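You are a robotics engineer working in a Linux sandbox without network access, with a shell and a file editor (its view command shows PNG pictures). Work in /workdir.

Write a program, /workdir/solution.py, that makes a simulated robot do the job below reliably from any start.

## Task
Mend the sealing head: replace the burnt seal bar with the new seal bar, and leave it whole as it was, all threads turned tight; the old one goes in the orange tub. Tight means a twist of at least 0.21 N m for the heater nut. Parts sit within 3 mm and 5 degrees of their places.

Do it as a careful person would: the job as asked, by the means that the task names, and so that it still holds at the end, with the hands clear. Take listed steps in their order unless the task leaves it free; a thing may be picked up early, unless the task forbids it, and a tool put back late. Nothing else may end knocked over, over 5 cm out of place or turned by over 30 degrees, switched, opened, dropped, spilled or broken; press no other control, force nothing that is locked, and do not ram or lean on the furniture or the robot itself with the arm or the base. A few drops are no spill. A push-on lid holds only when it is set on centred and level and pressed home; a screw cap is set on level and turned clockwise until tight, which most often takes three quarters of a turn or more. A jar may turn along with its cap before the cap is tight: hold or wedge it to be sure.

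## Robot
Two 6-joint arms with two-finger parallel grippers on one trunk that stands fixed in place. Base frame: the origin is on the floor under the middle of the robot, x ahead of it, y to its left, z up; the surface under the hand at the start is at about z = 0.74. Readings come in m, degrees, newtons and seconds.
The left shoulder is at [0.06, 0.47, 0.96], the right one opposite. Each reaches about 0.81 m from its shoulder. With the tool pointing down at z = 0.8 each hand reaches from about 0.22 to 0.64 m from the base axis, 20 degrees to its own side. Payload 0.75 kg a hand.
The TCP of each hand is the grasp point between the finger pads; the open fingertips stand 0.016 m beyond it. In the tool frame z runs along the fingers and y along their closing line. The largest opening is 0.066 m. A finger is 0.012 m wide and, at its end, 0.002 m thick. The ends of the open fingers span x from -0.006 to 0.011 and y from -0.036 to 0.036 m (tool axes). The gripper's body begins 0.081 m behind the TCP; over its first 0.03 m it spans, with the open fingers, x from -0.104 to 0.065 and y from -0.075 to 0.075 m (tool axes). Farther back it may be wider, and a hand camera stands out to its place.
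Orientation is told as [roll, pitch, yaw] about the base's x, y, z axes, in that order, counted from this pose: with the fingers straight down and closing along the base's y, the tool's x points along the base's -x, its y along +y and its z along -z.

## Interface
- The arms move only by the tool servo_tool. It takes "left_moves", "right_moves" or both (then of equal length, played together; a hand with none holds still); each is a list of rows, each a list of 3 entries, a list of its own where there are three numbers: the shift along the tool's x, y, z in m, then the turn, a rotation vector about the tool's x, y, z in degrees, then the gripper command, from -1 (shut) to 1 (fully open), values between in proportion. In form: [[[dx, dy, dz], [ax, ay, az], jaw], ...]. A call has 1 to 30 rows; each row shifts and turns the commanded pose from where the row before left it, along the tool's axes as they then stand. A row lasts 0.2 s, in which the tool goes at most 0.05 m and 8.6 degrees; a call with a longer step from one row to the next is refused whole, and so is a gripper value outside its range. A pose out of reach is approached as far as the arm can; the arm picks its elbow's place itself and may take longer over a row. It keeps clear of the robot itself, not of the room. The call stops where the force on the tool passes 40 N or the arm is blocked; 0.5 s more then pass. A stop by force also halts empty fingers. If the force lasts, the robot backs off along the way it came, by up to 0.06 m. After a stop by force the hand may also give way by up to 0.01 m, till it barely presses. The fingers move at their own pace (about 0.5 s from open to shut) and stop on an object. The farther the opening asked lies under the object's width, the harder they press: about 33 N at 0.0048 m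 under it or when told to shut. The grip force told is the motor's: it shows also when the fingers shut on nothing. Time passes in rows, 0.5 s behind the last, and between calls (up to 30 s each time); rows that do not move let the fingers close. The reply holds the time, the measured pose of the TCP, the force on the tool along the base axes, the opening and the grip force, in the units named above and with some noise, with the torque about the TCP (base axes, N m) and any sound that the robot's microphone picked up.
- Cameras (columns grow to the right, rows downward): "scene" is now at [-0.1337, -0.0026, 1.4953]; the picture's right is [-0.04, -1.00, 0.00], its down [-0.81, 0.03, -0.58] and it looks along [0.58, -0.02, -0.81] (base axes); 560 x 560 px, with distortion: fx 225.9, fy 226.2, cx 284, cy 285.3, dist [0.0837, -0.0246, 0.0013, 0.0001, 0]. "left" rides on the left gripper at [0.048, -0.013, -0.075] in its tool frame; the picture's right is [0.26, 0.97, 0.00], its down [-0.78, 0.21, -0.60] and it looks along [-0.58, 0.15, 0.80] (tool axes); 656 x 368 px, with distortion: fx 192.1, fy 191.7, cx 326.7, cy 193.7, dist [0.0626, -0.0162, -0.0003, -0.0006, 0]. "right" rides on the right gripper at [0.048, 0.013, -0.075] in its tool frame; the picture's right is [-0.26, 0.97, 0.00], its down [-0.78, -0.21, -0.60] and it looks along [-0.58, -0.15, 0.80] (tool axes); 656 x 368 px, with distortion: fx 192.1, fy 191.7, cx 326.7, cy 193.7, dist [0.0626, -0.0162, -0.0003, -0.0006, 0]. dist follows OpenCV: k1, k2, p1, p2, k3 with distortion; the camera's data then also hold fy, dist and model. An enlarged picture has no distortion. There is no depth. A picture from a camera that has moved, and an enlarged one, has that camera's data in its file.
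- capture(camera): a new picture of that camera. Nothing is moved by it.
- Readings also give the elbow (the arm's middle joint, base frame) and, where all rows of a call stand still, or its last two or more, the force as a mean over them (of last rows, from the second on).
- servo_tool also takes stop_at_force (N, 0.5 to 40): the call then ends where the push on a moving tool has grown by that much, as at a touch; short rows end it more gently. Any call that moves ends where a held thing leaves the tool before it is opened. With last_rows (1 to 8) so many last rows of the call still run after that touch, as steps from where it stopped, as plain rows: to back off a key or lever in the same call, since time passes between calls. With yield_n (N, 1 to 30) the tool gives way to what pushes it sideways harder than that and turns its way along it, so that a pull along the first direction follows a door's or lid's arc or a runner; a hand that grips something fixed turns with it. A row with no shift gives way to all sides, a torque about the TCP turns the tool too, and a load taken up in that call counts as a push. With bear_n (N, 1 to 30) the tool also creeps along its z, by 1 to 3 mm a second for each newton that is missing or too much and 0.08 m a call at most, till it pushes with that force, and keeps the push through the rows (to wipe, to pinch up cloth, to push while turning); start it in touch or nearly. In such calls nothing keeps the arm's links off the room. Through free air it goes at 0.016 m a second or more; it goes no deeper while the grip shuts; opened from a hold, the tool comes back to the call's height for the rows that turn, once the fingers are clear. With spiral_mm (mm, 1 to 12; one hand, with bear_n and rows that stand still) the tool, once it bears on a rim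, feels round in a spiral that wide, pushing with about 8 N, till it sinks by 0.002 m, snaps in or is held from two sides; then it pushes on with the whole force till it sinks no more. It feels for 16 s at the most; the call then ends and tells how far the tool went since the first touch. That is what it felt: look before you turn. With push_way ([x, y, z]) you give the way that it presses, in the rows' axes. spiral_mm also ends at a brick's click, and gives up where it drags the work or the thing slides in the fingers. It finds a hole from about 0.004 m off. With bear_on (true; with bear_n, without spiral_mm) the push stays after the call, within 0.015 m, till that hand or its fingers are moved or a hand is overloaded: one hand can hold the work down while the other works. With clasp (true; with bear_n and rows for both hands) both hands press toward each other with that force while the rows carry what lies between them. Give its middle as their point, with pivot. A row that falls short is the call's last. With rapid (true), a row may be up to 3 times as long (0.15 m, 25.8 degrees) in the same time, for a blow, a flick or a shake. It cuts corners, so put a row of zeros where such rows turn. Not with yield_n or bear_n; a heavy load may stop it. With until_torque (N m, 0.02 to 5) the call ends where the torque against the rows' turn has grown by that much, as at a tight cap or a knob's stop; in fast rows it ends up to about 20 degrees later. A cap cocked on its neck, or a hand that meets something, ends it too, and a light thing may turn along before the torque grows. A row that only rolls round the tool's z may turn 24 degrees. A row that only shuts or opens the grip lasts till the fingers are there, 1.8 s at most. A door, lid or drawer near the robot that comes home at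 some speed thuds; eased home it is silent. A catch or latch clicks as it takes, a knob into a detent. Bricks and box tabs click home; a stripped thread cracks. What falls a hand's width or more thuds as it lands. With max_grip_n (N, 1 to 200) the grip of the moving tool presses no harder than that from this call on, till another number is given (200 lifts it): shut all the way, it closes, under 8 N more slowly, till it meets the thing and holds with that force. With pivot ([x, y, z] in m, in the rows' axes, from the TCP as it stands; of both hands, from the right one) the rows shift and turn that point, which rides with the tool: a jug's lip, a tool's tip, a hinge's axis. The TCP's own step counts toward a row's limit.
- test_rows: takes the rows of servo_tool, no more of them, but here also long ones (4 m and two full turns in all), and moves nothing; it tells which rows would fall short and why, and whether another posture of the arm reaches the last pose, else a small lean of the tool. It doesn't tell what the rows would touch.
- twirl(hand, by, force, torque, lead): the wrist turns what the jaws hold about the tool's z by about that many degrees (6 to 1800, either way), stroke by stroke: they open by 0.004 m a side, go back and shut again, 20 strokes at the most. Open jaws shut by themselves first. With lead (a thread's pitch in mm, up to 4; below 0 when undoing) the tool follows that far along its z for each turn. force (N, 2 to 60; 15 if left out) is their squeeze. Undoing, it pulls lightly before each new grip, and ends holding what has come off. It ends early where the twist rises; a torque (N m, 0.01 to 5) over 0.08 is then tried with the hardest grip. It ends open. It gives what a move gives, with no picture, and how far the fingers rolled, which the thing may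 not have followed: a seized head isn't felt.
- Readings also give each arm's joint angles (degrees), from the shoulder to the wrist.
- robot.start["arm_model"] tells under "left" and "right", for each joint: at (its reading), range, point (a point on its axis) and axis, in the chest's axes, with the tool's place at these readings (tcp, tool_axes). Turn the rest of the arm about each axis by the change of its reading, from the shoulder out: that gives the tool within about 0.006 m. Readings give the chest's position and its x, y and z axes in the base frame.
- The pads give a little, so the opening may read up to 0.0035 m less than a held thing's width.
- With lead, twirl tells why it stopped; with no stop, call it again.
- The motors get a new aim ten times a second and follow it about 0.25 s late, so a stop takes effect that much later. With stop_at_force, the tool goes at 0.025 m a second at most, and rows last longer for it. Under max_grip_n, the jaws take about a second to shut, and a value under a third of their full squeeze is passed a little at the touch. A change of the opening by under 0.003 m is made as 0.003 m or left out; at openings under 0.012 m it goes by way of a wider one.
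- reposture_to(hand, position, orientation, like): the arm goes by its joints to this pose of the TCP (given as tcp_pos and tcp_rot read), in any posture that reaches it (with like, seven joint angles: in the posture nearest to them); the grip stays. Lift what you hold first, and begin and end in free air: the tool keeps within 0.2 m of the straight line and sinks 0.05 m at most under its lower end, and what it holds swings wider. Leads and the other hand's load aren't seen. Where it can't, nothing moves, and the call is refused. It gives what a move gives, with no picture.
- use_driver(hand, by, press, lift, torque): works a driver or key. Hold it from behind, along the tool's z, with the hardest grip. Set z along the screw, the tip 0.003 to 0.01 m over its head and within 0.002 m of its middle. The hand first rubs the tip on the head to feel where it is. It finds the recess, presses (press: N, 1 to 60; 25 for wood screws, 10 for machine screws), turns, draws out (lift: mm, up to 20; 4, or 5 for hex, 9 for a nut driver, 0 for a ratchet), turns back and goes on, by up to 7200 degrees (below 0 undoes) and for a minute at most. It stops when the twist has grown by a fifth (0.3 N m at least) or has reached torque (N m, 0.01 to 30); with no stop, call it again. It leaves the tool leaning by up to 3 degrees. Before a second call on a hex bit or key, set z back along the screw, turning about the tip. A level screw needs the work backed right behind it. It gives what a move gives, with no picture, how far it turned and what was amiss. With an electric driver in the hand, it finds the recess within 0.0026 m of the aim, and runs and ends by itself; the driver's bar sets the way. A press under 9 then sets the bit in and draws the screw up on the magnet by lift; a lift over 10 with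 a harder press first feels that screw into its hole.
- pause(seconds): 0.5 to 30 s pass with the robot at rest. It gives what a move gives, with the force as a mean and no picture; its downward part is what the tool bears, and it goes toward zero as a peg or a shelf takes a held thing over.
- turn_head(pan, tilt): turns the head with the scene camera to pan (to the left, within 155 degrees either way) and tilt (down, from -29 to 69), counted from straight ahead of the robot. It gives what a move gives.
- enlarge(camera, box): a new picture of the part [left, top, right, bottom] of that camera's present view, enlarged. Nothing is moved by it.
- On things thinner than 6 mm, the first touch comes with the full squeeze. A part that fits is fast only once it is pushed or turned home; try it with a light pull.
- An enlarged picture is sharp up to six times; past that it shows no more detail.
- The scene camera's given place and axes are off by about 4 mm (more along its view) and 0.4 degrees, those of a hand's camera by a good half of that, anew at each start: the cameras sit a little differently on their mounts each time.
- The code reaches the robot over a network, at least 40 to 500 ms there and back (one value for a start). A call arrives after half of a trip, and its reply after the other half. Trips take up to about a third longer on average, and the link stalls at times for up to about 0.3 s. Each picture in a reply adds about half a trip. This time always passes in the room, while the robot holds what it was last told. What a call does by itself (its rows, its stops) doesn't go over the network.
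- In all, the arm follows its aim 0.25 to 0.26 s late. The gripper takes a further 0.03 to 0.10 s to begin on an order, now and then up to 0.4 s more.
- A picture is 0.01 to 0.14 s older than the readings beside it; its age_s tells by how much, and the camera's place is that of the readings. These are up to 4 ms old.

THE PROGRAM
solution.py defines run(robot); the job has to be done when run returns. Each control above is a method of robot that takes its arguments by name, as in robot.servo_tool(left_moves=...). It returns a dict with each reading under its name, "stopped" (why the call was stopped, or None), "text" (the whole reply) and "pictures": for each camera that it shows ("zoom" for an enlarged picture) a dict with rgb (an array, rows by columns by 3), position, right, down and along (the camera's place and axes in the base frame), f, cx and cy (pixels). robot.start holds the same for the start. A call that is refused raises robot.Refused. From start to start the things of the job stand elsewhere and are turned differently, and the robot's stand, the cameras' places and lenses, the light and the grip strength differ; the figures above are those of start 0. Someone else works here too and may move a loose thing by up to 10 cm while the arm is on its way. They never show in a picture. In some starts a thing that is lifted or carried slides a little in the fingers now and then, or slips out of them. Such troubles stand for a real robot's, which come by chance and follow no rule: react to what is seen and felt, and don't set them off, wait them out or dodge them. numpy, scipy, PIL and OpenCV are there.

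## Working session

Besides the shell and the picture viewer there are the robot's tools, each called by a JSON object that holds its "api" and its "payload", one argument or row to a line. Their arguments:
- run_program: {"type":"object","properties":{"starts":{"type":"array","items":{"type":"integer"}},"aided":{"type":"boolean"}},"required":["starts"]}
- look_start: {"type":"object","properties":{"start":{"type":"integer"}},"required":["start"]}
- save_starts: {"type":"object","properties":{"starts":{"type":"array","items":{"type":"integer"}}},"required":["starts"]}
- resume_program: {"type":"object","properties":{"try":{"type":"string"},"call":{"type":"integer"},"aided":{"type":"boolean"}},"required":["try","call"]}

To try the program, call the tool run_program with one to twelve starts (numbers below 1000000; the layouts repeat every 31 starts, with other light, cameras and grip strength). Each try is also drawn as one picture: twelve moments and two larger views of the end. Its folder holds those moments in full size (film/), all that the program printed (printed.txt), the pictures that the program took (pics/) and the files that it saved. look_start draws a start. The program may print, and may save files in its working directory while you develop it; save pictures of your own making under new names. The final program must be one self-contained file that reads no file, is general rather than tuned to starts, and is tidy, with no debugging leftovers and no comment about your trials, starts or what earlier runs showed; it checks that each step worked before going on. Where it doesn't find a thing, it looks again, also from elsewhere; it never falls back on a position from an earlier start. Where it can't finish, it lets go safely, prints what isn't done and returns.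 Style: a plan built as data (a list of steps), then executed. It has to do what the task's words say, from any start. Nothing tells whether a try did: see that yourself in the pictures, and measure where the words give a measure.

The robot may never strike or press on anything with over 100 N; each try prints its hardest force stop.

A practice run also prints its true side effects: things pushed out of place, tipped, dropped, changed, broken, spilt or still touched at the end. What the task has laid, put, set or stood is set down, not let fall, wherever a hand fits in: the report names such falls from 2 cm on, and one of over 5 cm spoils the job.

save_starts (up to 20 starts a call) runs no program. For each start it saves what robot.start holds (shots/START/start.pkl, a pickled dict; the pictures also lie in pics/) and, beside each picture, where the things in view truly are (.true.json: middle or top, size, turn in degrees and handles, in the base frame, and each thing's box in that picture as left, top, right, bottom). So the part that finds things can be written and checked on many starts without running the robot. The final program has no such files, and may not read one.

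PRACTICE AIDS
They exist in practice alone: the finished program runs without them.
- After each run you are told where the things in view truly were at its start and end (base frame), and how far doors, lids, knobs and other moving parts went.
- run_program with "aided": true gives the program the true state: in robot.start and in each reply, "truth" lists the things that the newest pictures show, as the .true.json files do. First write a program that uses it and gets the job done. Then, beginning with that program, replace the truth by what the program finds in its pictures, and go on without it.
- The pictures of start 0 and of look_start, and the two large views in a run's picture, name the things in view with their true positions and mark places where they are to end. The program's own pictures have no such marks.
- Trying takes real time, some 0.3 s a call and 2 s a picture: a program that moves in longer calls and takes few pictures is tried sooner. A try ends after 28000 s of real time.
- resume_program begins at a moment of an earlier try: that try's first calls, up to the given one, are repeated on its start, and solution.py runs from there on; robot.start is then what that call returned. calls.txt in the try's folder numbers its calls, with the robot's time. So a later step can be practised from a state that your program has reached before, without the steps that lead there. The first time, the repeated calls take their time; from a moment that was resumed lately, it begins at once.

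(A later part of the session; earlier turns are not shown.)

```bash
cd /workdir; cat src/a_*.py src/b_*.py src/c_*.py
```

```text
"""Mend the sealing head: swap the burnt seal bar for the new one and put the head together again.

The head is drawn to a place that both arms reach, taken apart, rebuilt and pushed back. Things are
found by colour from above, then measured by fitting their outlines in enlarged hand-camera
pictures; the same fits correct the arms' readings. The job is the list PLAN at the end.
Units are metres and radians unless a name or a comment says otherwise.
"""
from contextlib import suppress
from dataclasses import dataclass

import cv2
import numpy as np
from scipy.optimize import least_squares
from scipy.spatial import ConvexHull
from scipy.spatial.transform import Rotation

TABLE = 0.74
DEG = np.pi / 180
DOWN = np.diag([-1.0, 1.0, -1.0])


class Trouble(Exception):
    """A step did not work."""


# ---------------------------------------------------------------- poses

def turn(vector):
    return Rotation.from_rotvec(vector).as_matrix()


def rotvec(R):
    return Rotation.from_matrix(R[:3, :3]).as_rotvec()


def pose(p=(0, 0, 0), R=np.eye(3)):
    T = np.eye(4)
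    T[:3, :3], T[:3, 3] = R, p
    return T


def level(x, y, z, yaw=0.0):
    return pose((x, y, z), turn([0, 0, yaw]))


def inv(T):
    return pose(-T[:3, :3].T @ T[:3, 3], T[:3, :3].T)


def apply(T, points):
    return np.asarray(points, float) @ T[:3, :3].T + T[:3, 3]


def raised(T, dz):
    return pose((0, 0, dz)) @ T


def backed(T, distance):
    """A tool's pose drawn back along its fingers."""
    return T @ pose((0, 0, -distance))


def at_height(T, z):
    return raised(T, z - T[2, 3])


def yaw_of(T):
    return np.arctan2(T[1, 0], T[0, 0])


def tilt_of(T):
    return np.arccos(min(1.0, abs(T[2, 2])))


def wrap(angle):
    return (angle + np.pi) % (2 * np.pi) - np.pi


def gap(A, B):
    """The shift and the turn, in base axes, that take B to A."""
    return np.r_[A[:3, 3] - B[:3, 3], rotvec(A[:3, :3] @ B[:3, :3].T)]


def norm(v):
    return np.linalg.norm(v, axis=-1)


# ---------------------------------------------------------------- arms

STILL = ((0, 0, 0), (0, 0, 0))
FINEST = 0.0004          # the size of a pixel on a thing; finer pictures only add knurls and grain


class Chain:
    """Kinematics of one arm, from the model that the robot gives."""
    JOINTS = [0, 1, 3, 4, 5, 6]

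    def __init__(self, model, chest):
        axes = np.array(model["axis"])[self.JOINTS]
        mirror = -np.sign(axes[0, 2])
        self.signs = np.array([mirror, 1, 1, mirror, 1, mirror])
        self.axes = axes * (self.signs / norm(axes))[:, None]
        self.zero = self.angles(model["at"])
        self.points = np.array(model["point"])[self.JOINTS] + chest
        self.tool = pose(np.array(model["tcp"]) + chest, turn(rotvec(np.array(model["tool_axes"]).T)))
        self.shoulder = self.points[1]

    def angles(self, readings):
        """Joint angles, counted the same way round on both arms."""
        return np.array(readings)[self.JOINTS] * self.signs * DEG

    def forward(self, q):
        """The tool's pose and the Jacobian."""
        T, lines = np.eye(4), []
        for point, axis, R in zip(self.points, self.axes, turn(self.axes * (q - self.zero)[:, None])):
            lines.append((apply(T, point), T[:3, :3] @ axis))
            T = T @ pose(point - R @ point, R)
        T = T @ self.tool
        points, axes = np.array(lines).transpose(1, 0, 2)
        return T, np.c_[np.cross(axes, T[:3, 3] - points), axes].T

    def fk(self, q):
        return self.forward(q)[0]

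    def ik(self, T, q):
        q = np.array(q, float)
        for _ in range(40):
            F, J = self.forward(q)
            error = gap(T, F)
            if np.abs(error).max() < 1e-6:
                break
            step = np.linalg.solve(J.T @ J + 1e-6 * np.eye(6), J.T @ error)
            q += step * min(1, 0.5 / np.abs(step).max())
        return q

    def posture(self, T):
        """Elbow-up joint angles for a pose that points roughly down."""
        dx, dy = T[:2, 3] - self.shoulder[:2]
        bearing = -np.arctan2(dy, dx)
        q = np.array([bearing, 0.3, 1.3, 0, 1.4, 0])
        q[5] = wrap(yaw_of(T) - yaw_of(self.fk(q)))
        q = self.ik(T, q)
        q[5] = wrap(q[5])
        return q

    def span(self, T):
        """How far the wrist is from the shoulder at this pose."""
        return norm(T[:3, 3] - 0.2 * T[:3, 2] - self.shoulder)

    def within_reach(self, T):
        """The pose itself, or leaning outward just so far that the arm need not be stretched straight."""
        axis = np.cross(T[:3, 3] - self.shoulder, [0, 0, 1])
        for lean in np.arange(0, 20, 0.5) * DEG:
            leaning = pose(T[:3, 3], turn(lean * axis / norm(axis)) @ T[:3, :3])
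            if self.span(leaning) < 0.596:
                return leaning
        raise Trouble("the place is out of reach")


class Arm:
    """One arm. Its poses are true ones: the readings corrected by joint offsets found by sight.

    Friction leaves each joint behind its command by a lag that depends on the way it last moved.
    The lags are learnt from every move and added to the next commands.
    """
    LAG_PER_REACH = np.array([[0, -1.8, 0, 0, 0, 0], [0, -4.5, 0, 0, 0, 0]]) * DEG

    def __init__(self, job, side):
        self.job, self.side = job, side
        start = job.reading
        self.chain = Chain(start["arm_model"][side], np.array(start["chest position"]))
        self.command = self.first_command()
        self.opening = 0.066
        self.offsets = np.zeros(6)
        self.lags = np.array([[0.15, -0.1, 0.3, 0.2, 0.2, 0.25], [-0.15, -2.6, -0.3, -0.2, -0.3, -0.25]]) * DEG
        self.lens = View(start["pictures"][side])
        self.mount = inv(self.read()) @ self.lens.pose
        self.mount_shift = np.eye(4)
        self.sighted = False
        self.load, self.held, self.gauge = None, None, 0.0

    def first_command(self):
        """At the start the tool is told to point straight down, and the shoulder sags under that."""
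        q = self.joints()
        T, J = self.chain.forward(q)
        q[1] += J[3:, 1] @ rotvec(DOWN @ T[:3, :3].T)
        return pose(self.chain.fk(q)[:3, 3], DOWN)

    def get(self, name):
        return np.array(self.job.reading[f"{self.side}_{name}"])

    def read(self):
        return pose(self.get("tcp_pos"), Rotation.from_euler("xyz", self.get("tcp_rot") * DEG).as_matrix() @ DOWN)

    def joints(self):
        return self.chain.ik(self.read(), self.chain.angles(self.get("joint angles")))

    def pose(self):
        return self.chain.fk(self.joints() + self.offsets)

    def width(self):
        return float(self.get("grip_width"))

    def carried(self):
        """The pose of the part in the hand."""
        return self.pose() @ self.held

    def distance(self, T):
        return norm(T[:2, 3] - self.chain.shoulder[:2])

    def lag_table(self, q):
        return self.lags + self.LAG_PER_REACH * (self.distance(self.chain.fk(q)) - 0.55)

    def lag(self):
        q = self.joints()
        return self.chain.ik(self.command, q) - q

    def play(self, rows, **options):
        """Play rows of (shift, turn); tell whether they ran to their end."""
        jaw = float(np.clip(self.opening / 0.033 - 1, -1, 1))
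        for i in range(0, len(rows), 30):
            moves = [[list(map(float, shift)), [float(a / DEG) for a in by], jaw] for shift, by in rows[i:i + 30]]
            if self.job.call("servo_tool", **{self.side + "_moves": moves}, **options)["stopped"]:
                self.command = self.read()
                return False
        for shift, by in rows:
            self.command = self.command @ pose(shift, turn(by))
        return True

    def follow(self, poses, **options):
        """Command these poses, in the frame of the readings, one after the other."""
        rows, A = [], self.command
        for B in poses:
            step = inv(A) @ B
            shift, by = step[:3, 3], rotvec(step)
            n = int(max(norm(shift) / 0.048, norm(by) / (8.4 * DEG))) + 1
            rows += [(turn(by * i / n).T @ shift / n, by / n) for i in range(n)]
            A = B
        return self.play(rows, **options)

    def move(self, T, pace=0.03, free=True):
        """Go to a true pose along a straight line, `pace` metres a row; only a free move must get there."""
        chain, q0, T = self.chain, self.joints(), self.chain.within_reach(T)
        start = chain.fk(q0 + self.offsets)
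        q1 = chain.posture(T) - self.offsets
        if abs(wrap(q1[5] - q0[5])) < 0.1:
            q1[5] = q0[5] + wrap(q1[5] - q0[5])
        n = int(max(norm(gap(T, start)[:3]) / pace, norm(gap(T, start)[3:]) / (8 * DEG),
                    abs(q1[5] - q0[5] - q1[0] + q0[0]) / (8 * DEG))) + 1
        lag, q, way, poses = self.lag(), q0, np.zeros(6), []
        for s in np.arange(1, n + 1) / n:
            between = q0 + s * (q1 - q0) + self.offsets
            F = pose(start[:3, 3] + s * (T[:3, 3] - start[:3, 3]), chain.fk(between)[:3, :3])
            step = chain.ik(F, between) - self.offsets - q
            moving = np.abs(step) > 0.1 * DEG / n
            way = np.where(moving, np.sign(step), way)
            before, lag = lag, np.where(moving, np.where(step > 0, *self.lag_table(q + step)), lag)
            if not poses and np.abs(lag - before).max() > 0.5 * DEG:
                poses.append(chain.fk(q + before + 0.85 * (lag - before)))
            q = q + step
            poses.append(chain.fk(q + lag))
        done = self.follow(poses)
        if free:
            if not done or norm(gap(self.pose(), T)[:3]) > 0.03:
                raise Trouble(f"the {self.side} arm was stopped on its way")
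            self.learn(q0, way)

    def learn(self, q0, way):
        q, lag = self.joints(), self.lag()
        table = self.lag_table(q)
        for j in np.flatnonzero((q - q0) * way > 0.2 * DEG):
            k = int(way[j] < 0)
            surprise = np.clip(lag[j] - table[k, j], -1.5 * DEG, 1.5 * DEG)
            self.lags[[k, 1 - k], j] += np.array([0.6, 0.4]) * surprise

    def settle(self, T, across=0.0006, along=0.002, tries=6):
        """Creep up to a true pose; the stiffly running waist and shoulder rest where they can."""
        chain = self.chain
        weights = 1 / np.array([3e-4, 3e-4, 6e-4, 0.5 * DEG, 0.5 * DEG, 0.3 * DEG])
        for _ in range(tries):
            q = self.joints()
            F, J = chain.forward(q + self.offsets)
            error = gap(T, F)
            if norm(error[:2]) < across and abs(error[2]) < along and abs(error[5]) < 0.4 * DEG \
                    and norm(error[3:5]) < DEG:
                return True
            if abs(error[2]) < along / 2:
                error[2] = 0
            free = np.abs(np.linalg.solve(J, error)) > np.array([0.12, 0.45, 0, 0, 0, 0]) * DEG
            step = np.zeros(6)
            step[free] = np.linalg.lstsq(weights[:, None] * J[:, free], weights * error, rcond=None)[0]
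            way = np.sign(step) * (np.abs(step) > 0.06 * DEG)
            lag, (forth, back) = self.lag(), 0.8 * self.lag_table(q)
            lag = np.where(way > 0, np.maximum(lag, forth), np.where(way < 0, np.minimum(lag, back), lag))
            if not self.follow([chain.fk(q + step * np.abs(way) + lag)]):
                break
            self.learn(q, way)
        return False

    def relax(self):
        """Command the middle of the friction band, so that the arm neither pushes nor creeps."""
        q = self.joints()
        self.follow([self.chain.fk(q + self.lag_table(q).mean(0))])

    def grip(self, opening):
        self.opening = opening
        self.play([STILL])

    def roll(self, to, opening, sink=0.0, pace=24 * DEG, **options):
        """Set the fingers, then turn the wrist alone; its angle grows anticlockwise as seen from above."""
        angle = to - self.joints()[5] - self.lag()[5]
        n = int(abs(angle) / pace + 0.01) + 1
        rows = [STILL] * (opening != self.opening) + [((0, 0, sink / n), (0, 0, -angle / n))] * n
        self.opening = opening
        return self.play(rows, **options)

    def view(self, points, margin):
        """An enlarged picture of where these points should be, placed by the true pose."""
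        tool = self.pose()
        self.lens.pose = tool @ self.mount_shift @ self.mount
        view = self.job.enlarge(self.side, self.lens, points, margin)
        view.pose = tool @ self.mount_shift @ inv(self.read()) @ view.pose
        view.shrink(min(1, apply(inv(view.pose), points)[:, 2].mean() / view.f[0] / FINEST))
        return view


# ---------------------------------------------------------------- outlines in pictures

SMALL_TWISTS = np.array([0, -4, 4]) * DEG


class View:
    """A picture with its camera."""

    def __init__(self, picture):
        self.rgb = np.asarray(picture["rgb"])
        self.size = np.array(self.rgb.shape[1::-1])
        axes = np.array([picture["right"], picture["down"], picture["along"]]).T
        self.pose = pose(picture["position"], turn(rotvec(axes)))
        self.f = np.array([picture["f"], picture.get("fy") or picture["f"]])
        self.centre = np.array([picture["cx"], picture["cy"]])
        self.dist = picture.get("dist")
        self.channels = {}

    def shrink(self, factor):
        size = np.round(self.size * factor).astype(int)
        self.rgb = cv2.resize(self.rgb, tuple(map(int, size)), interpolation=cv2.INTER_AREA)
        self.f, self.centre = self.f * size / self.size, (self.centre + 0.5) * size / self.size - 0.5
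        self.size = size

    def pixels(self, points):
        """Where points given in the camera's frame show."""
        n = points[..., :2] / np.maximum(points[..., 2:], 1e-3)
        if self.dist is not None:
            r = np.minimum((n * n).sum(-1, keepdims=True), 4.5)
            n = n * (1 + r * (self.dist[0] + r * self.dist[1]))
        return n * self.f + self.centre

    def channel(self, name):
        """A measure of colour that drops where a thing of that colour ends; "any" has three that change."""
        if name not in self.channels:
            r, g, b = cv2.split(cv2.GaussianBlur(self.rgb.astype(np.float32) / 255, (0, 0), 0.8))
            total = r + g + b + 0.2
            self.channels[name] = np.dstack({
                "red": lambda: [3 * (r - g) / total],
                "not red": lambda: [3 * (g - r) / total],
                "yellow": lambda: [4 * (np.minimum(r, g) - b) / total],
                "warm": lambda: [2 * (r - b) / total],
                "not green": lambda: [6 * ((r + b) / 2 - g) / total],
                "dark": lambda: [-0.7 * np.log(total)],
                "any": lambda: [0.7 * np.log(total), 2 * (r - g) / total, 2 * (b - g) / total],
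            }[name]())
        return self.channels[name]


def sample(image, uv):
    uv = uv.astype(np.float32)
    return np.atleast_3d(cv2.remap(image, uv[..., 0], uv[..., 1], cv2.INTER_LINEAR, borderMode=cv2.BORDER_REPLICATE))


def size_of(change):
    return change[..., 0] if change.shape[-1] == 1 else norm(change)


class Solid:
    """A convex piece of a thing. Its outline is sought in a colour channel, if it names one."""

    def __init__(self, points, channel=None, weight=1.0, opaque=True, keep=None):
        self.points, self.channel, self.weight, self.keep = np.asarray(points, float), channel, weight, keep
        self.planes = np.unique(ConvexHull(self.points).equations.round(7), axis=0) if opaque else None

    def hides(self, eye, points):
        normals, distances = self.planes[:, :3], self.planes[:, 3] - 0.0007
        slope = (points - eye) @ normals.T
        with np.errstate(divide="ignore", invalid="ignore"):
            t = -(normals @ eye + distances) / slope
        enter, leave = np.where(slope < 0, t, -np.inf).max(1), np.where(slope > 0, t, np.inf).min(1)
        return (enter < leave) & (enter < 1 - 0.003 / norm(points - eye)) & (leave > 0)


def placed(solids, T, seen=False):
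    """The solids at another pose; unless `seen`, they only hide things."""
    return [Solid(apply(T, s.points), s.channel if seen else None, s.weight, s.planes is not None)
            for s in solids if seen or s.planes is not None]


def corners_of(solids):
    return np.vstack([solid.points for solid in solids])


def outline(view, M, solids, spacing):
    """For each solid: the visible points of its outline, their pixels, outward normals and worths.

    Points on long sides are worth less, so that corners and screws get their say.
    """
    eye, found = inv(M)[:3, 3], []
    for solid in solids:
        X = apply(M, solid.points)
        if solid.channel is None or X[:, 2].min() < 0.005:
            continue
        flat = X[:, :2] / X[:, 2:] * view.f
        a = cv2.convexHull(flat.astype(np.float32), returnPoints=False).ravel()
        b = np.roll(a, -1)
        lengths = norm(flat[b] - flat[a])
        run = np.r_[0, np.cumsum(lengths)]
        count = int(np.clip(run[-1] / spacing, 8, 400))
        along = (np.arange(count) + 0.5) / count * run[-1]
        k = np.searchsorted(run, along) - 1
        share = ((along - run[k]) / lengths[k])[:, None]
        points = solid.points[a[k]] * (1 - share) + solid.points[b[k]] * share
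        normals = (flat[b[k]] - flat[a[k]])[:, ::-1] * [1, -1] / lengths[k, None]
        uv = view.pixels(apply(M, points))
        visible = ((uv > 4) & (uv < view.size - 5)).all(1)
        if solid.keep:
            visible &= solid.keep(points)
        for other in solids:
            if other is not solid and other.planes is not None and visible.any():
                visible[visible] = ~other.hides(eye, points[visible])
        if visible.any():
            side = np.round(np.arctan2(*normals[visible].T) / (45 * DEG)).astype(int) % 8
            worth = solid.weight * np.minimum(1, np.sqrt(25 / spacing / np.bincount(side)[side]))
            found.append((solid, points[visible], uv[visible], normals[visible], worth))
    return found


def edges(image, uv, normals, reach):
    """The offset and the strength of the best drop along each normal."""
    step, half = (0.5, 3) if reach < 8 else (1.0, 2)
    s = np.arange(-reach - 3, reach + 3.01, step)
    line, tangents = uv[:, None] + s[:, None] * normals[:, None], normals[:, None, ::-1] * [-1, 1]
    profile = sum(sample(image, line + side * tangents) for side in (-1.5, 0, 1.5)) / 3
    drop, s = size_of(profile[:, :-2 * half] - profile[:, 2 * half:]), s[half:-half]
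    i = np.clip((drop * np.exp(-0.5 * (s / reach) ** 2)).argmax(1), 1, len(s) - 2)
    a, b, c = (drop[np.arange(len(drop)), i + k] for k in (-1, 0, 1))
    peak = np.clip(0.5 * (a - c) / np.minimum(a - 2 * b + c, -1e-6), -1, 1)
    return s[i] + peak * step, np.where((b >= a) & (b >= c), b, 0)


def fit(view, T, solids, slack, reaches=(12, 6, 3, 3), start=None):
    """The pose near T at which the solids' outlines lie on edges, and the share that does.

    `slack` is how far the pose may be off, along and about the thing's own axes.
    """
    M, prior = inv(view.pose) @ T, np.diag(1 / np.square(slack))
    x = np.zeros(6) if start is None else np.r_[(inv(T) @ start)[:3, 3], rotvec(inv(T) @ start)]
    for reach in reaches:
        found = outline(view, M @ pose(x[:3], turn(x[3:])), solids, 5.0)
        if not found:
            return T, 0.0
        points, uv, normals, worth = (np.concatenate([f[k] for f in found]) for k in (1, 2, 3, 4))
        offset, strength = np.hstack([edges(view.channel(s.channel), u, n, reach) for s, _, u, n, _ in found])
        trust, targets = worth * np.clip((strength - 0.06) / 0.12, 0, 1), uv + offset[:, None] * normals

        def misses(x):
            return ((view.pixels(apply(M @ pose(x[:3], turn(x[3:])), points)) - targets) * normals).sum(1)

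        for k in range(4):
            miss = misses(x)
            J = np.array([misses(x + 1e-6 * e) - miss for e in np.eye(6)]).T / 1e-6
            scale = max(0.7, reach / (2 + 1.5 * k))
            w = trust / (1 + (miss / scale) ** 2) ** 2 / (3 * scale) ** 2
            x = x - np.linalg.solve(J.T @ (J * w[:, None]) + prior, J.T @ (w * miss) + prior @ x)
    return T @ pose(x[:3], turn(x[3:])), float(trust[np.abs(misses(x)) < 1.5].sum() / max(worth.sum(), 15))


def guesses(view, T, solids, spread, twists, count=4):
    """The best poses among those that show the thing shifted in the picture and turned on its foot."""
    reach = spread * view.f[0]
    step = max(1.5, reach / 22)
    shifts = np.stack(np.meshgrid(*[np.arange(-reach, reach + 0.01, step)] * 2), -1)
    slopes, peaks = {}, []
    for twist in twists:
        M = inv(view.pose) @ T @ level(0, 0, 0, twist)
        score = np.zeros(shifts.shape[:2], np.float32)
        for solid, _, uv, normals, worth in outline(view, M, solids, 8.0):
            if solid.channel not in slopes:
                soft = cv2.GaussianBlur(view.channel(solid.channel), (0, 0), step)
                slopes[solid.channel] = [cv2.Sobel(soft, -1, 1 - k, k, scale=-step / 3.2) for k in (0, 1)]
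            places = uv[:, None] + shifts.reshape(-1, 2)
            drop = sum(sample(slopes[solid.channel][k], places) * normals[:, k, None, None] for k in (0, 1))
            score += (worth @ (np.clip(size_of(drop), -0.1, 0.3) - 0.1)).reshape(score.shape)
        tops = np.argwhere(score >= cv2.dilate(score, np.ones((5, 5))))
        peaks += [(score[i, j], shifts[i, j], M) for i, j in tops]
    peaks.sort(key=lambda peak: -peak[0])
    return [view.pose @ pose(np.r_[shift / view.f * M[2, 3], 0]) @ M for _, shift, M in peaks[:count]]


def best(results):
    return max(results, key=lambda result: result[1])


def search(view, T, solids, slack, spread, twists=(0,), count=4):
    """The best fit within `spread`, as an angle seen from the camera, of the pose T."""
    return best(fit(view, T, solids, slack, start=S) for S in [T] + guesses(view, T, solids, spread, twists, count))
```

```bash
cd /workdir; cat src/d_*.py src/e_*.py src/f_*.py
```

```text
# ---------------------------------------------------------------- shapes
# Each thing's frame lies in the middle of its underside, with x along it and z up.

def box(half_x, ys, zs, chamfer=0.0):
    lo, hi = np.array([-half_x, ys[0], zs[0]]), np.array([half_x, ys[1], zs[1] + 1e-5])
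    signs = np.array([[a, b, c] for a in (-1, 1) for b in (-1, 1) for c in (-1, 1)])
    return np.vstack([(lo + hi) / 2 + signs * ((hi - lo) / 2 - chamfer * (1 - axis))
                      for axis in np.eye(3)[:3 if chamfer else 1]])


def ring(x, y, radius, zs, n=16):
    a = np.arange(n) * 2 * np.pi / n
    return np.vstack([np.c_[x + radius * np.cos(a), y + radius * np.sin(a), np.full(n, z)] for z in zs])


def mark(points, channel, weight=1.0):
    return Solid(points, channel, weight, opaque=False)


def fingers(width):
    """The fingers in the tool's frame, as things that hide others."""
    rows = [(0.016, -0.0021, 0.0077, 0.0, 0.002), (-0.02, -0.0155, 0.0143, 0.0036, 0.019),
            (-0.06, -0.03, 0.025, 0.0036, 0.035)]
    points = np.array([[x, y + width / 2, z] for z, *xy in rows for x in xy[:2] for y in xy[2:]])
    return [Solid(points * [1, side, 1]) for side in (-1, 1)]


def fingertips(width):
    return [Solid(s.points[:8], "dark", opaque=False, keep=lambda p: p[:, 2] > -0.016) for s in fingers(width)]


def screws(xs, y, z, radius, channel):
    return [mark(ring(x, y, radius, [z], 12), channel) for x in xs]


def bar(channel):
    return [Solid(box(0.03, (-0.012, 0.012), (0, 0.0198), 0.0006), channel),
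            mark(box(0.0297, (-0.0117, 0.0117), (0.02, 0.02)), "any"),
            *screws((-0.018, 0.018), 0, 0.0203, 0.0022, "any")]


STUD_X, STUD_TOP = 0.0541, 0.076
CARRIER = [
    mark(box(0.086, (-0.0485, 0.0485), (0.0197, 0.0197)), "not green", 0.15),
    mark(box(0.04, (-0.0411, -0.0315), (0.0221, 0.0221)), "yellow"),
    Solid(box(0.021, (0.034, 0.046), (0.022, 0.031))),
    *screws((-0.014, 0, 0.014), 0.0398, 0.0311, 0.0023, "yellow"),
    *[Solid(ring(x, 0, 0.0038, [0.022, 0.0755], 8)) for x in (-STUD_X, STUD_X)],
    *[mark(ring(x, 0, 0.003, [STUD_TOP]), "any", 2.0) for x in (-STUD_X, STUD_X)],
]
POCKET = [Solid(box(half_x, ys, (0.022, 0.0288), 0.001) + [side * x, 0, 0], "red", 0.6)
          for side in (-1, 1) for x, half_x, ys in [(0.02315, 0.00785, (0.0131, 0.0172)),
                                                    (0.02315, 0.00785, (-0.0172, -0.0131)),
                                                    (0.03375, 0.00275, (-0.0172, 0.0172))]]
BLOCK = [
    Solid(box(0.07, (-0.0147, 0.0147), (-0.0007, 0.0184)), "red"),
    Solid(box(0.0305, (-0.0114, 0.0114), (0.018, 0.0265), 0.002), "not red", 0.5),
    *screws((-0.02, 0.02), 0, 0.0269, 0.0026, "yellow"),
    *screws((-STUD_X, STUD_X), 0, 0.0184, 0.0048, "not red"),
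]
NUT = [Solid(ring(0, 0, 0.0149, [0.001, 0.018], 24), "any", 0.5), mark(ring(0, 0, 0.0149, [0.018], 24), "any"),
       mark(ring(0, 0, 0.0042, [0.018]), "any", 2.0)]
TUB = [mark(np.vstack([ring(x, y, 0.01, [0.001, 0.035]) for x in (-0.065, 0.065) for y in (-0.045, 0.045)]), "warm")]


def gold(light, red, blue):
    return (blue < -0.08) & (red > -0.06) & (red < -0.7 * blue)


def orange(light, red, blue):
    return (red > 0.1) & (blue < -0.4 * red) & (red > -0.6 * blue) & (light > 0.1)


def scarlet(light, red, blue):
    return (red > 0.35) & (blue > -0.4 * red)


def brown(light, red, blue):
    return (light < 0.1) & (red > 0.03) & (blue < 0)


def steel(light, red, blue):
    return (light > 0.2) & (np.hypot(red, blue) < 0.15)


def painted(light, red, blue):
    return scarlet(light, red, blue) | gold(light, red, blue) & (blue < -0.3)


@dataclass(eq=False)
class Thing:
    """Something on the table, and what is known of it."""
    name: str
    solids: list
    colour: object                # tells its colour in the map
    length: float                 # half its length
    patch: float                  # half the width of its coloured patch
    repeats: int                  # how often its shape repeats in a full turn
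    rating: float = 0.5           # the least rating at which it counts as found
    alone: bool = True            # small, so that free ground shows around it
    width: float = 0.0            # between the fingers
    grip: float = 0.0             # height of the grasp point over its underside
    seat: tuple = (0, 0, 0)       # its place in the head
    entry: float = 0.0            # the height over its seat at which it first meets the head
    thread: float = 0.0           # the last part of that height, which it is screwed down
    rise: float = 0.0             # how far it now stands over its seat
    to_go: float = 0.0            # the angle by which it is yet to be run down
    fitted: bool = False          # in the head, as against lying at `pose`
    pose: np.ndarray = None       # as if it lay level
    lean: np.ndarray = None       # from there to how it truly lies, if a hand camera has seen that

    def twists(self, most=180):
        """The turns of up to so many degrees at which it looks different."""
        return np.array([a for a in range(-most, most + 1, 10) if -180 < a * self.repeats <= 180]) * DEG

    def lies_at(self, T):
        return (self.pose is not None and norm(T[:2, 3] - self.pose[:2, 3]) < 0.025
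                and abs(wrap((yaw_of(T) - yaw_of(self.pose)) * self.repeats)) < 12 * DEG * self.repeats)


def make_things():
    nut = dict(solids=NUT, colour=steel, length=0.0145, patch=0.008, repeats=36, rating=0.9,
               width=0.0284, grip=0.02, entry=0.016, thread=0.007, fitted=True)
    seal = dict(length=0.03, patch=0.008, repeats=2, width=0.0234, grip=0.024, seat=(0, 0, 0.022), entry=0.007)
    return {thing.name: thing for thing in (
        Thing("head", CARRIER, painted, 0.085, 0.012, 1, alone=False),
        Thing("tub", TUB, orange, 0.075, 0.03, 2, alone=False),
        Thing("heater block", BLOCK, scarlet, 0.07, 0.008, 2, width=0.0294, grip=0.021, seat=(0, 0, 0.042),
              entry=0.034, fitted=True),
        Thing("burnt bar", bar("dark"), brown, fitted=True, **seal),
        Thing("new bar", bar("yellow"), gold, **seal),
        Thing("left nut", seat=(-STUD_X, 0, 0.06), **nut),
        Thing("right nut", seat=(STUD_X, 0, 0.06), **nut))}


# ---------------------------------------------------------------- the table from above

def disc(cells):
    return cv2.getStructuringElement(cv2.MORPH_ELLIPSE, (cells, cells))


class Survey:
    """A map of the table, made of three enlarged pictures of the scene camera."""
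    CELL, FAR, LEFT = 0.002, 0.74, 0.56
    STRIPS = np.array([-0.36, 0.0, 0.36])

    def __init__(self, views):
        self.views = views
        y, x = np.meshgrid(np.arange(self.LEFT, -self.LEFT, -self.CELL), np.arange(self.FAR, 0.16, -self.CELL))
        self.points = np.dstack([x, y, np.full_like(x, TABLE)])
        colour = np.choose(np.abs(y[..., None] - self.STRIPS).argmin(-1)[..., None], [
            sample(view.channel("any"), view.pixels(apply(inv(view.pose), self.points))) for view in views])
        self.colour = colour = cv2.GaussianBlur(colour, (0, 0), 1.0)
        tint = -colour[..., 1:].mean(-1)
        usual = np.median(tint[tint > 0.06])
        green = (tint > 0.3 * usual) & (colour[..., 1] < -0.1 * usual)
        self.green = cv2.morphologyEx(green.astype(np.uint8), cv2.MORPH_OPEN, disc(5))
        self.top = cv2.fillConvexPoly(np.zeros_like(self.green), cv2.convexHull(cv2.findNonZero(self.green)), 1)
        slope = norm(np.dstack(np.gradient(colour * [0.5, 1, 1], axis=(0, 1))))
        even = cv2.morphologyEx(((slope < 0.012) & (self.green < self.top)).astype(np.uint8), cv2.MORPH_OPEN, disc(5))
        _, labels, stats, _ = cv2.connectedComponentsWithStats(even)
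        board = even & (stats[labels, cv2.CC_STAT_AREA] > 0.03 / self.CELL ** 2)
        self.ground = self.green | board
        self.room = self.distances(self.ground)

    def distances(self, mask):
        return cv2.distanceTransform(np.pad(mask, 1), cv2.DIST_L2, 5)[1:-1, 1:-1] * self.CELL

    def cells(self, points):
        return ([self.LEFT, self.FAR] - np.asarray(points)[..., 1::-1]) / self.CELL

    def read(self, layer, points):
        return sample(layer, self.cells(points))[..., 0]

    def view_of(self, T):
        return self.views[np.abs(T[1, 3] - self.STRIPS).argmin()]

    def along_rays(self, points, z):
        """The points at height z that the scene camera sees in the same place."""
        eye = self.views[0].pose[:3, 3]
        return eye + (points - eye) * (z - eye[2]) / (points[..., 2:] - eye[2])

    def blurred(self, mask, width):
        return cv2.GaussianBlur(mask.astype(np.float32), (0, 0), width / self.CELL)

    def cover(self, points):
        """The cells that a thing with these corners hides, with a margin."""
        hull = cv2.convexHull(self.cells(self.along_rays(points, TABLE)).astype(np.int32))
        return cv2.dilate(cv2.fillConvexPoly(np.zeros_like(self.top), hull, 1), disc(13)) > 0

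    def patches(self, thing, skipped):
        """For each cell: how much of the thing's colour lies about it."""
        share = self.blurred(thing.colour(*cv2.split(self.colour)) & (self.ground < self.top) & ~skipped, thing.patch)
        return share * (self.blurred(self.ground, 0.03) > 0.3) if thing.alone else share

    def refine(self, T, solids):
        """The best pose on the table close to T, and the share of the outline that shows there."""
        T, score = search(self.view_of(T), T, solids, [0.01, 0.01, 0.001, 0.01, 0.01, 0.3], 0.015, SMALL_TWISTS, 2)
        return level(*T[:2, 3], TABLE, yaw_of(T)), score

    def find(self, thing, solids, skipped):
        """The poses at which a thing may lie, the likeliest first: its outline is tried on patches of its colour."""
        patches, found = self.patches(thing, skipped), []
        places = self.along_rays(self.points, TABLE + corners_of(solids)[:, 2].max() / 2)
        for _ in range(6):
            peak = np.unravel_index(patches.argmax(), patches.shape)
            if patches[peak] < 0.12:
                break
            T = level(*places[peak][:2], TABLE)
            rough = [level(*self.along_rays(guess[:3, 3], TABLE), yaw_of(guess))
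                     for guess in guesses(self.view_of(T), T, solids, 0.015 + 0.6 * thing.length, thing.twists())]
            T, score = best(self.refine(T, solids) for T in rough)
            if thing.repeats == 1:
                T, score = best([(T, score), self.refine(T @ level(0, 0, 0, np.pi), solids)])
            found.append((T, score + patches[peak] / 2))
            patches[norm(places - places[peak]) < 0.02 + thing.length] = 0
        return sorted(found, key=lambda result: -result[1])

    def clearance(self, corners):
        """How far each cell is from all that stands on the green, but for the thing with these corners."""
        return self.distances(self.green | (self.distances(self.top) < 0.01) | self.cover(corners))


# ---------------------------------------------------------------- looking

WORKPLACE = np.array([0.36, 0.0])
WIDE, NARROW = 0.17, 0.05


def grip_on(T, height, yaw=0.0):
    return T @ level(0, 0, height, yaw) @ pose(R=DOWN)


class Job:
    """The robot and what it knows of the table."""

    def __init__(self, robot):
        self.robot, self.reading = robot, robot.start
        self.arms = {side: Arm(self, side) for side in ("left", "right")}
        self.lens = View(robot.start["pictures"]["scene"])
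        self.things = make_things()
        self.head, self.tub = self.things["head"], self.things["tub"]
        self.chart, self.charted, self.clutter, self.home = None, False, False, None

    def call(self, name, **arguments):
        reply = getattr(self.robot, name)(**arguments)
        if "left_tcp_pos" in reply:
            self.reading = reply
        return reply

    def enlarge(self, camera, lens, points, margin):
        uv = lens.pixels(apply(inv(lens.pose), points))
        lo = np.clip(uv.min(0) - margin, 0, lens.size - 30)
        hi = np.clip(uv.max(0) + margin, lo + 30, lens.size)
        reply = self.call("enlarge", camera=camera, box=[int(k) for k in (*lo, *hi)])
        return View(reply["pictures"]["zoom"])

    def solids(self, thing):
        """A thing's shape; for the head, with the parts that are in it now."""
        if thing is not self.head:
            return thing.solids
        parts = [solid for part in self.things.values() if part.fitted
                 for solid in placed(part.solids, raised(pose(part.seat), part.rise), seen="bar" not in part.name)]
        return CARRIER + parts + ([] if self.things["heater block"].fitted else POCKET)

    def corners(self, thing):
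        return apply(thing.pose, corners_of(self.solids(thing)))

    def seat(self, part):
        return self.head.pose @ pose(part.seat)

    def holder(self, part):
        return next((arm for arm in self.arms.values() if arm.load is part), None)

    def nearest_arm(self, *poses):
        return min(self.arms.values(), key=lambda arm: max(map(arm.distance, poses)))

    def stand_back(self, arm):
        """Take the hand to its own side, out of the scene camera's view and the other arm's way."""
        rest = grip_on(level(0.28, 0.44 * np.sign(arm.chain.shoulder[1]), TABLE), 0.21)
        T = arm.pose()
        if norm(T[:2, 3] - rest[:2, 3]) > 0.04 or T[2, 3] < rest[2, 3] - 0.04:
            if T[2, 3] < TABLE + 0.12:
                arm.move(backed(T, TABLE + 0.13 - T[2, 3]), 0.015)
            arm.move(rest, 0.045)

    def make_way_for(self, arm):
        for other in self.arms.values():
            if other is not arm:
                self.stand_back(other)

    def survey(self):
        """Map the table, unless nothing has been moved since the last map."""
        if self.charted:
            return
        for arm in self.arms.values():
            self.stand_back(arm)
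        self.chart = Survey([self.enlarge("scene", self.lens, box(0.29, (y - 0.2, y + 0.2), (TABLE, TABLE + 0.05))
                                          + [0.46, 0, 0], 4) for y in Survey.STRIPS])
        self.locate(self.head)
        self.locate(self.tub)
        self.charted = True

    def covered(self, things):
        return np.any([self.chart.cover(self.corners(thing)) for thing in things] + [self.chart.top < 0], 0)

    def locate(self, thing):
        """Find a thing in the map. What a hand has measured stays, unless the thing has moved."""
        others = [other for other in self.things.values() if other is not thing and other.pose is not None]
        found = self.chart.find(thing, self.solids(thing), self.covered(others) | self.clutter & thing.alone)
        T, rating = best([(thing.pose, thing.rating)] + [(thing.pose, rating + 0.15) if thing.lies_at(T) else (T, rating)
                                                         for T, rating in found])
        if T is None:
            raise Trouble(f"the {thing.name} is not to be seen")
        if T is not thing.pose:
            thing.pose, thing.lean = T, None

    def picture(self, arm, T, solids, spread):
        """A hand camera's view of the solids at T, and these solids with what the hand hides of them."""
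        view = arm.view(apply(T, corners_of([s for s in solids if s.channel])), 8 + 190 * spread)
        hand = fingers(arm.width()) + (placed(arm.load.solids, arm.held) if arm.load else [])
        return view, solids + placed(hand, inv(T) @ arm.pose())

    def look(self, arm, T, solids, slack, spread, twists=(0,)):
        """Measure a thing with a hand camera: its pose and the share of its outline that shows there."""
        view, solids = self.picture(arm, T, solids, spread)
        return search(view, T, solids, slack, spread, twists)

    def look_at(self, arm, thing, spread):
        """Measure a thing that lies loose, perhaps tilted on the edge of the board."""
        wide, start = spread > NARROW, thing.pose if thing.lean is None else thing.pose @ thing.lean
        slack = [0.02, 0.02, 0.01, 6 * DEG, 6 * DEG, 15 * DEG] if wide else [0.005] * 3 + [6 * DEG] * 3
        view, solids = self.picture(arm, start, thing.solids, spread)
        T, score = search(view, start, solids, slack, spread, thing.twists(10 * wide))
        if score < 0.55 and wide:
            for tip in np.array([(0, 0, 0), (22, 0, 0), (-22, 0, 0), (0, 12, 0), (0, -12, 0)]) * DEG:
                start = thing.pose @ pose(R=turn(tip))
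                T, score = best([(T, score), search(view, start, solids, slack, spread, thing.twists(40))])
        if score < 0.35:
            raise Trouble(f"the {thing.name} is not where it was")
        thing.pose = level(*apply(T, [0, 0, 0.01]) - [0, 0, 0.01], yaw_of(T))
        thing.lean = inv(thing.pose) @ T

    def look_at_head(self, arm, spread):
        """Measure the head. As it stands level on the table, it also shows the errors of the arm's readings."""
        old, tight = self.head.pose, arm.sighted
        view, solids = self.picture(arm, old, self.solids(self.head), spread)
        T, score = search(view, old, solids, [0.02, 0.02, 0.006, 2 * DEG, 2 * DEG, 10 * DEG], spread, SMALL_TWISTS)
        if score < 0.5 or not tight:
            other, better = search(view, old, solids, [0.03, 0.03, 0.015, 6 * DEG, 6 * DEG, 15 * DEG], WIDE,
                                   2 * SMALL_TWISTS)
            if better > score + 0.1 * tight - 0.05:
                T, score, tight = other, better, False
        if score < 0.35:
            raise Trouble("the head is not where it was")
        seen, q, before = inv(arm.pose()) @ T, arm.joints(), arm.offsets
        give = np.array([0.05, 0.05, 0.5] if tight else [0.008, 0.008, 0.03])

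        def head(x):
            return level(*(old[:2, 3] + x[6:8]), TABLE, yaw_of(old) + x[8])

        def misses(x):
            return np.r_[gap(arm.chain.fk(q + x[:6]) @ seen, head(x)) / ([3e-4] * 3 + [0.004] * 3),
                         (x[:6] - before) / ((0.5 if tight else 2.5) * DEG), x[:6] / (3 * DEG), x[6:] / give]

        x = least_squares(misses, np.r_[before, 0, 0, 0]).x
        arm.offsets, arm.sighted, self.head.pose = x[:6], True, head(x)

    def look_at_seat(self, arm, part):
        """Measure how a part sits in the head: its pose against its seat."""
        self.look_at_head(arm, WIDE)
        seat, spread = raised(self.seat(part), part.rise), 0.08
        slack = [0.002, 0.002, 0.006, DEG, DEG, DEG] if part.thread else [0.003, 0.003, 0.002] + [3 * DEG] * 3
        T, score = self.look(arm, seat, part.solids, slack, spread)
        if score < 0.35:
            raise Trouble(f"the {part.name} does not show in its place")
        return inv(self.seat(part)) @ T

    def look_at_load(self, arm):
        """Measure how the held part sits between the fingers."""
        tool, solids = arm.pose(), placed(arm.load.solids, arm.held, seen=True)
        view = arm.view(apply(tool, corners_of(solids)), 22)
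        solids += fingers(arm.width())
        slack = [0.006, 0.002, 0.006, 0.4 * DEG, (4 if arm.load.thread else 8) * DEG, 0.4 * DEG]
        T, score = search(view, tool, solids, slack, 0.08)
        for pitch in np.array([10, -10, 20, -20]) * DEG:
            if score < 0.55:
                T, score = best([(T, score), search(view, tool @ pose(R=turn([0, pitch, 0])), solids, slack, 0.08)])
        if score < 0.35:
            raise Trouble(f"the {arm.load.name} does not show in the hand")
        arm.held = inv(tool) @ T @ arm.held
```

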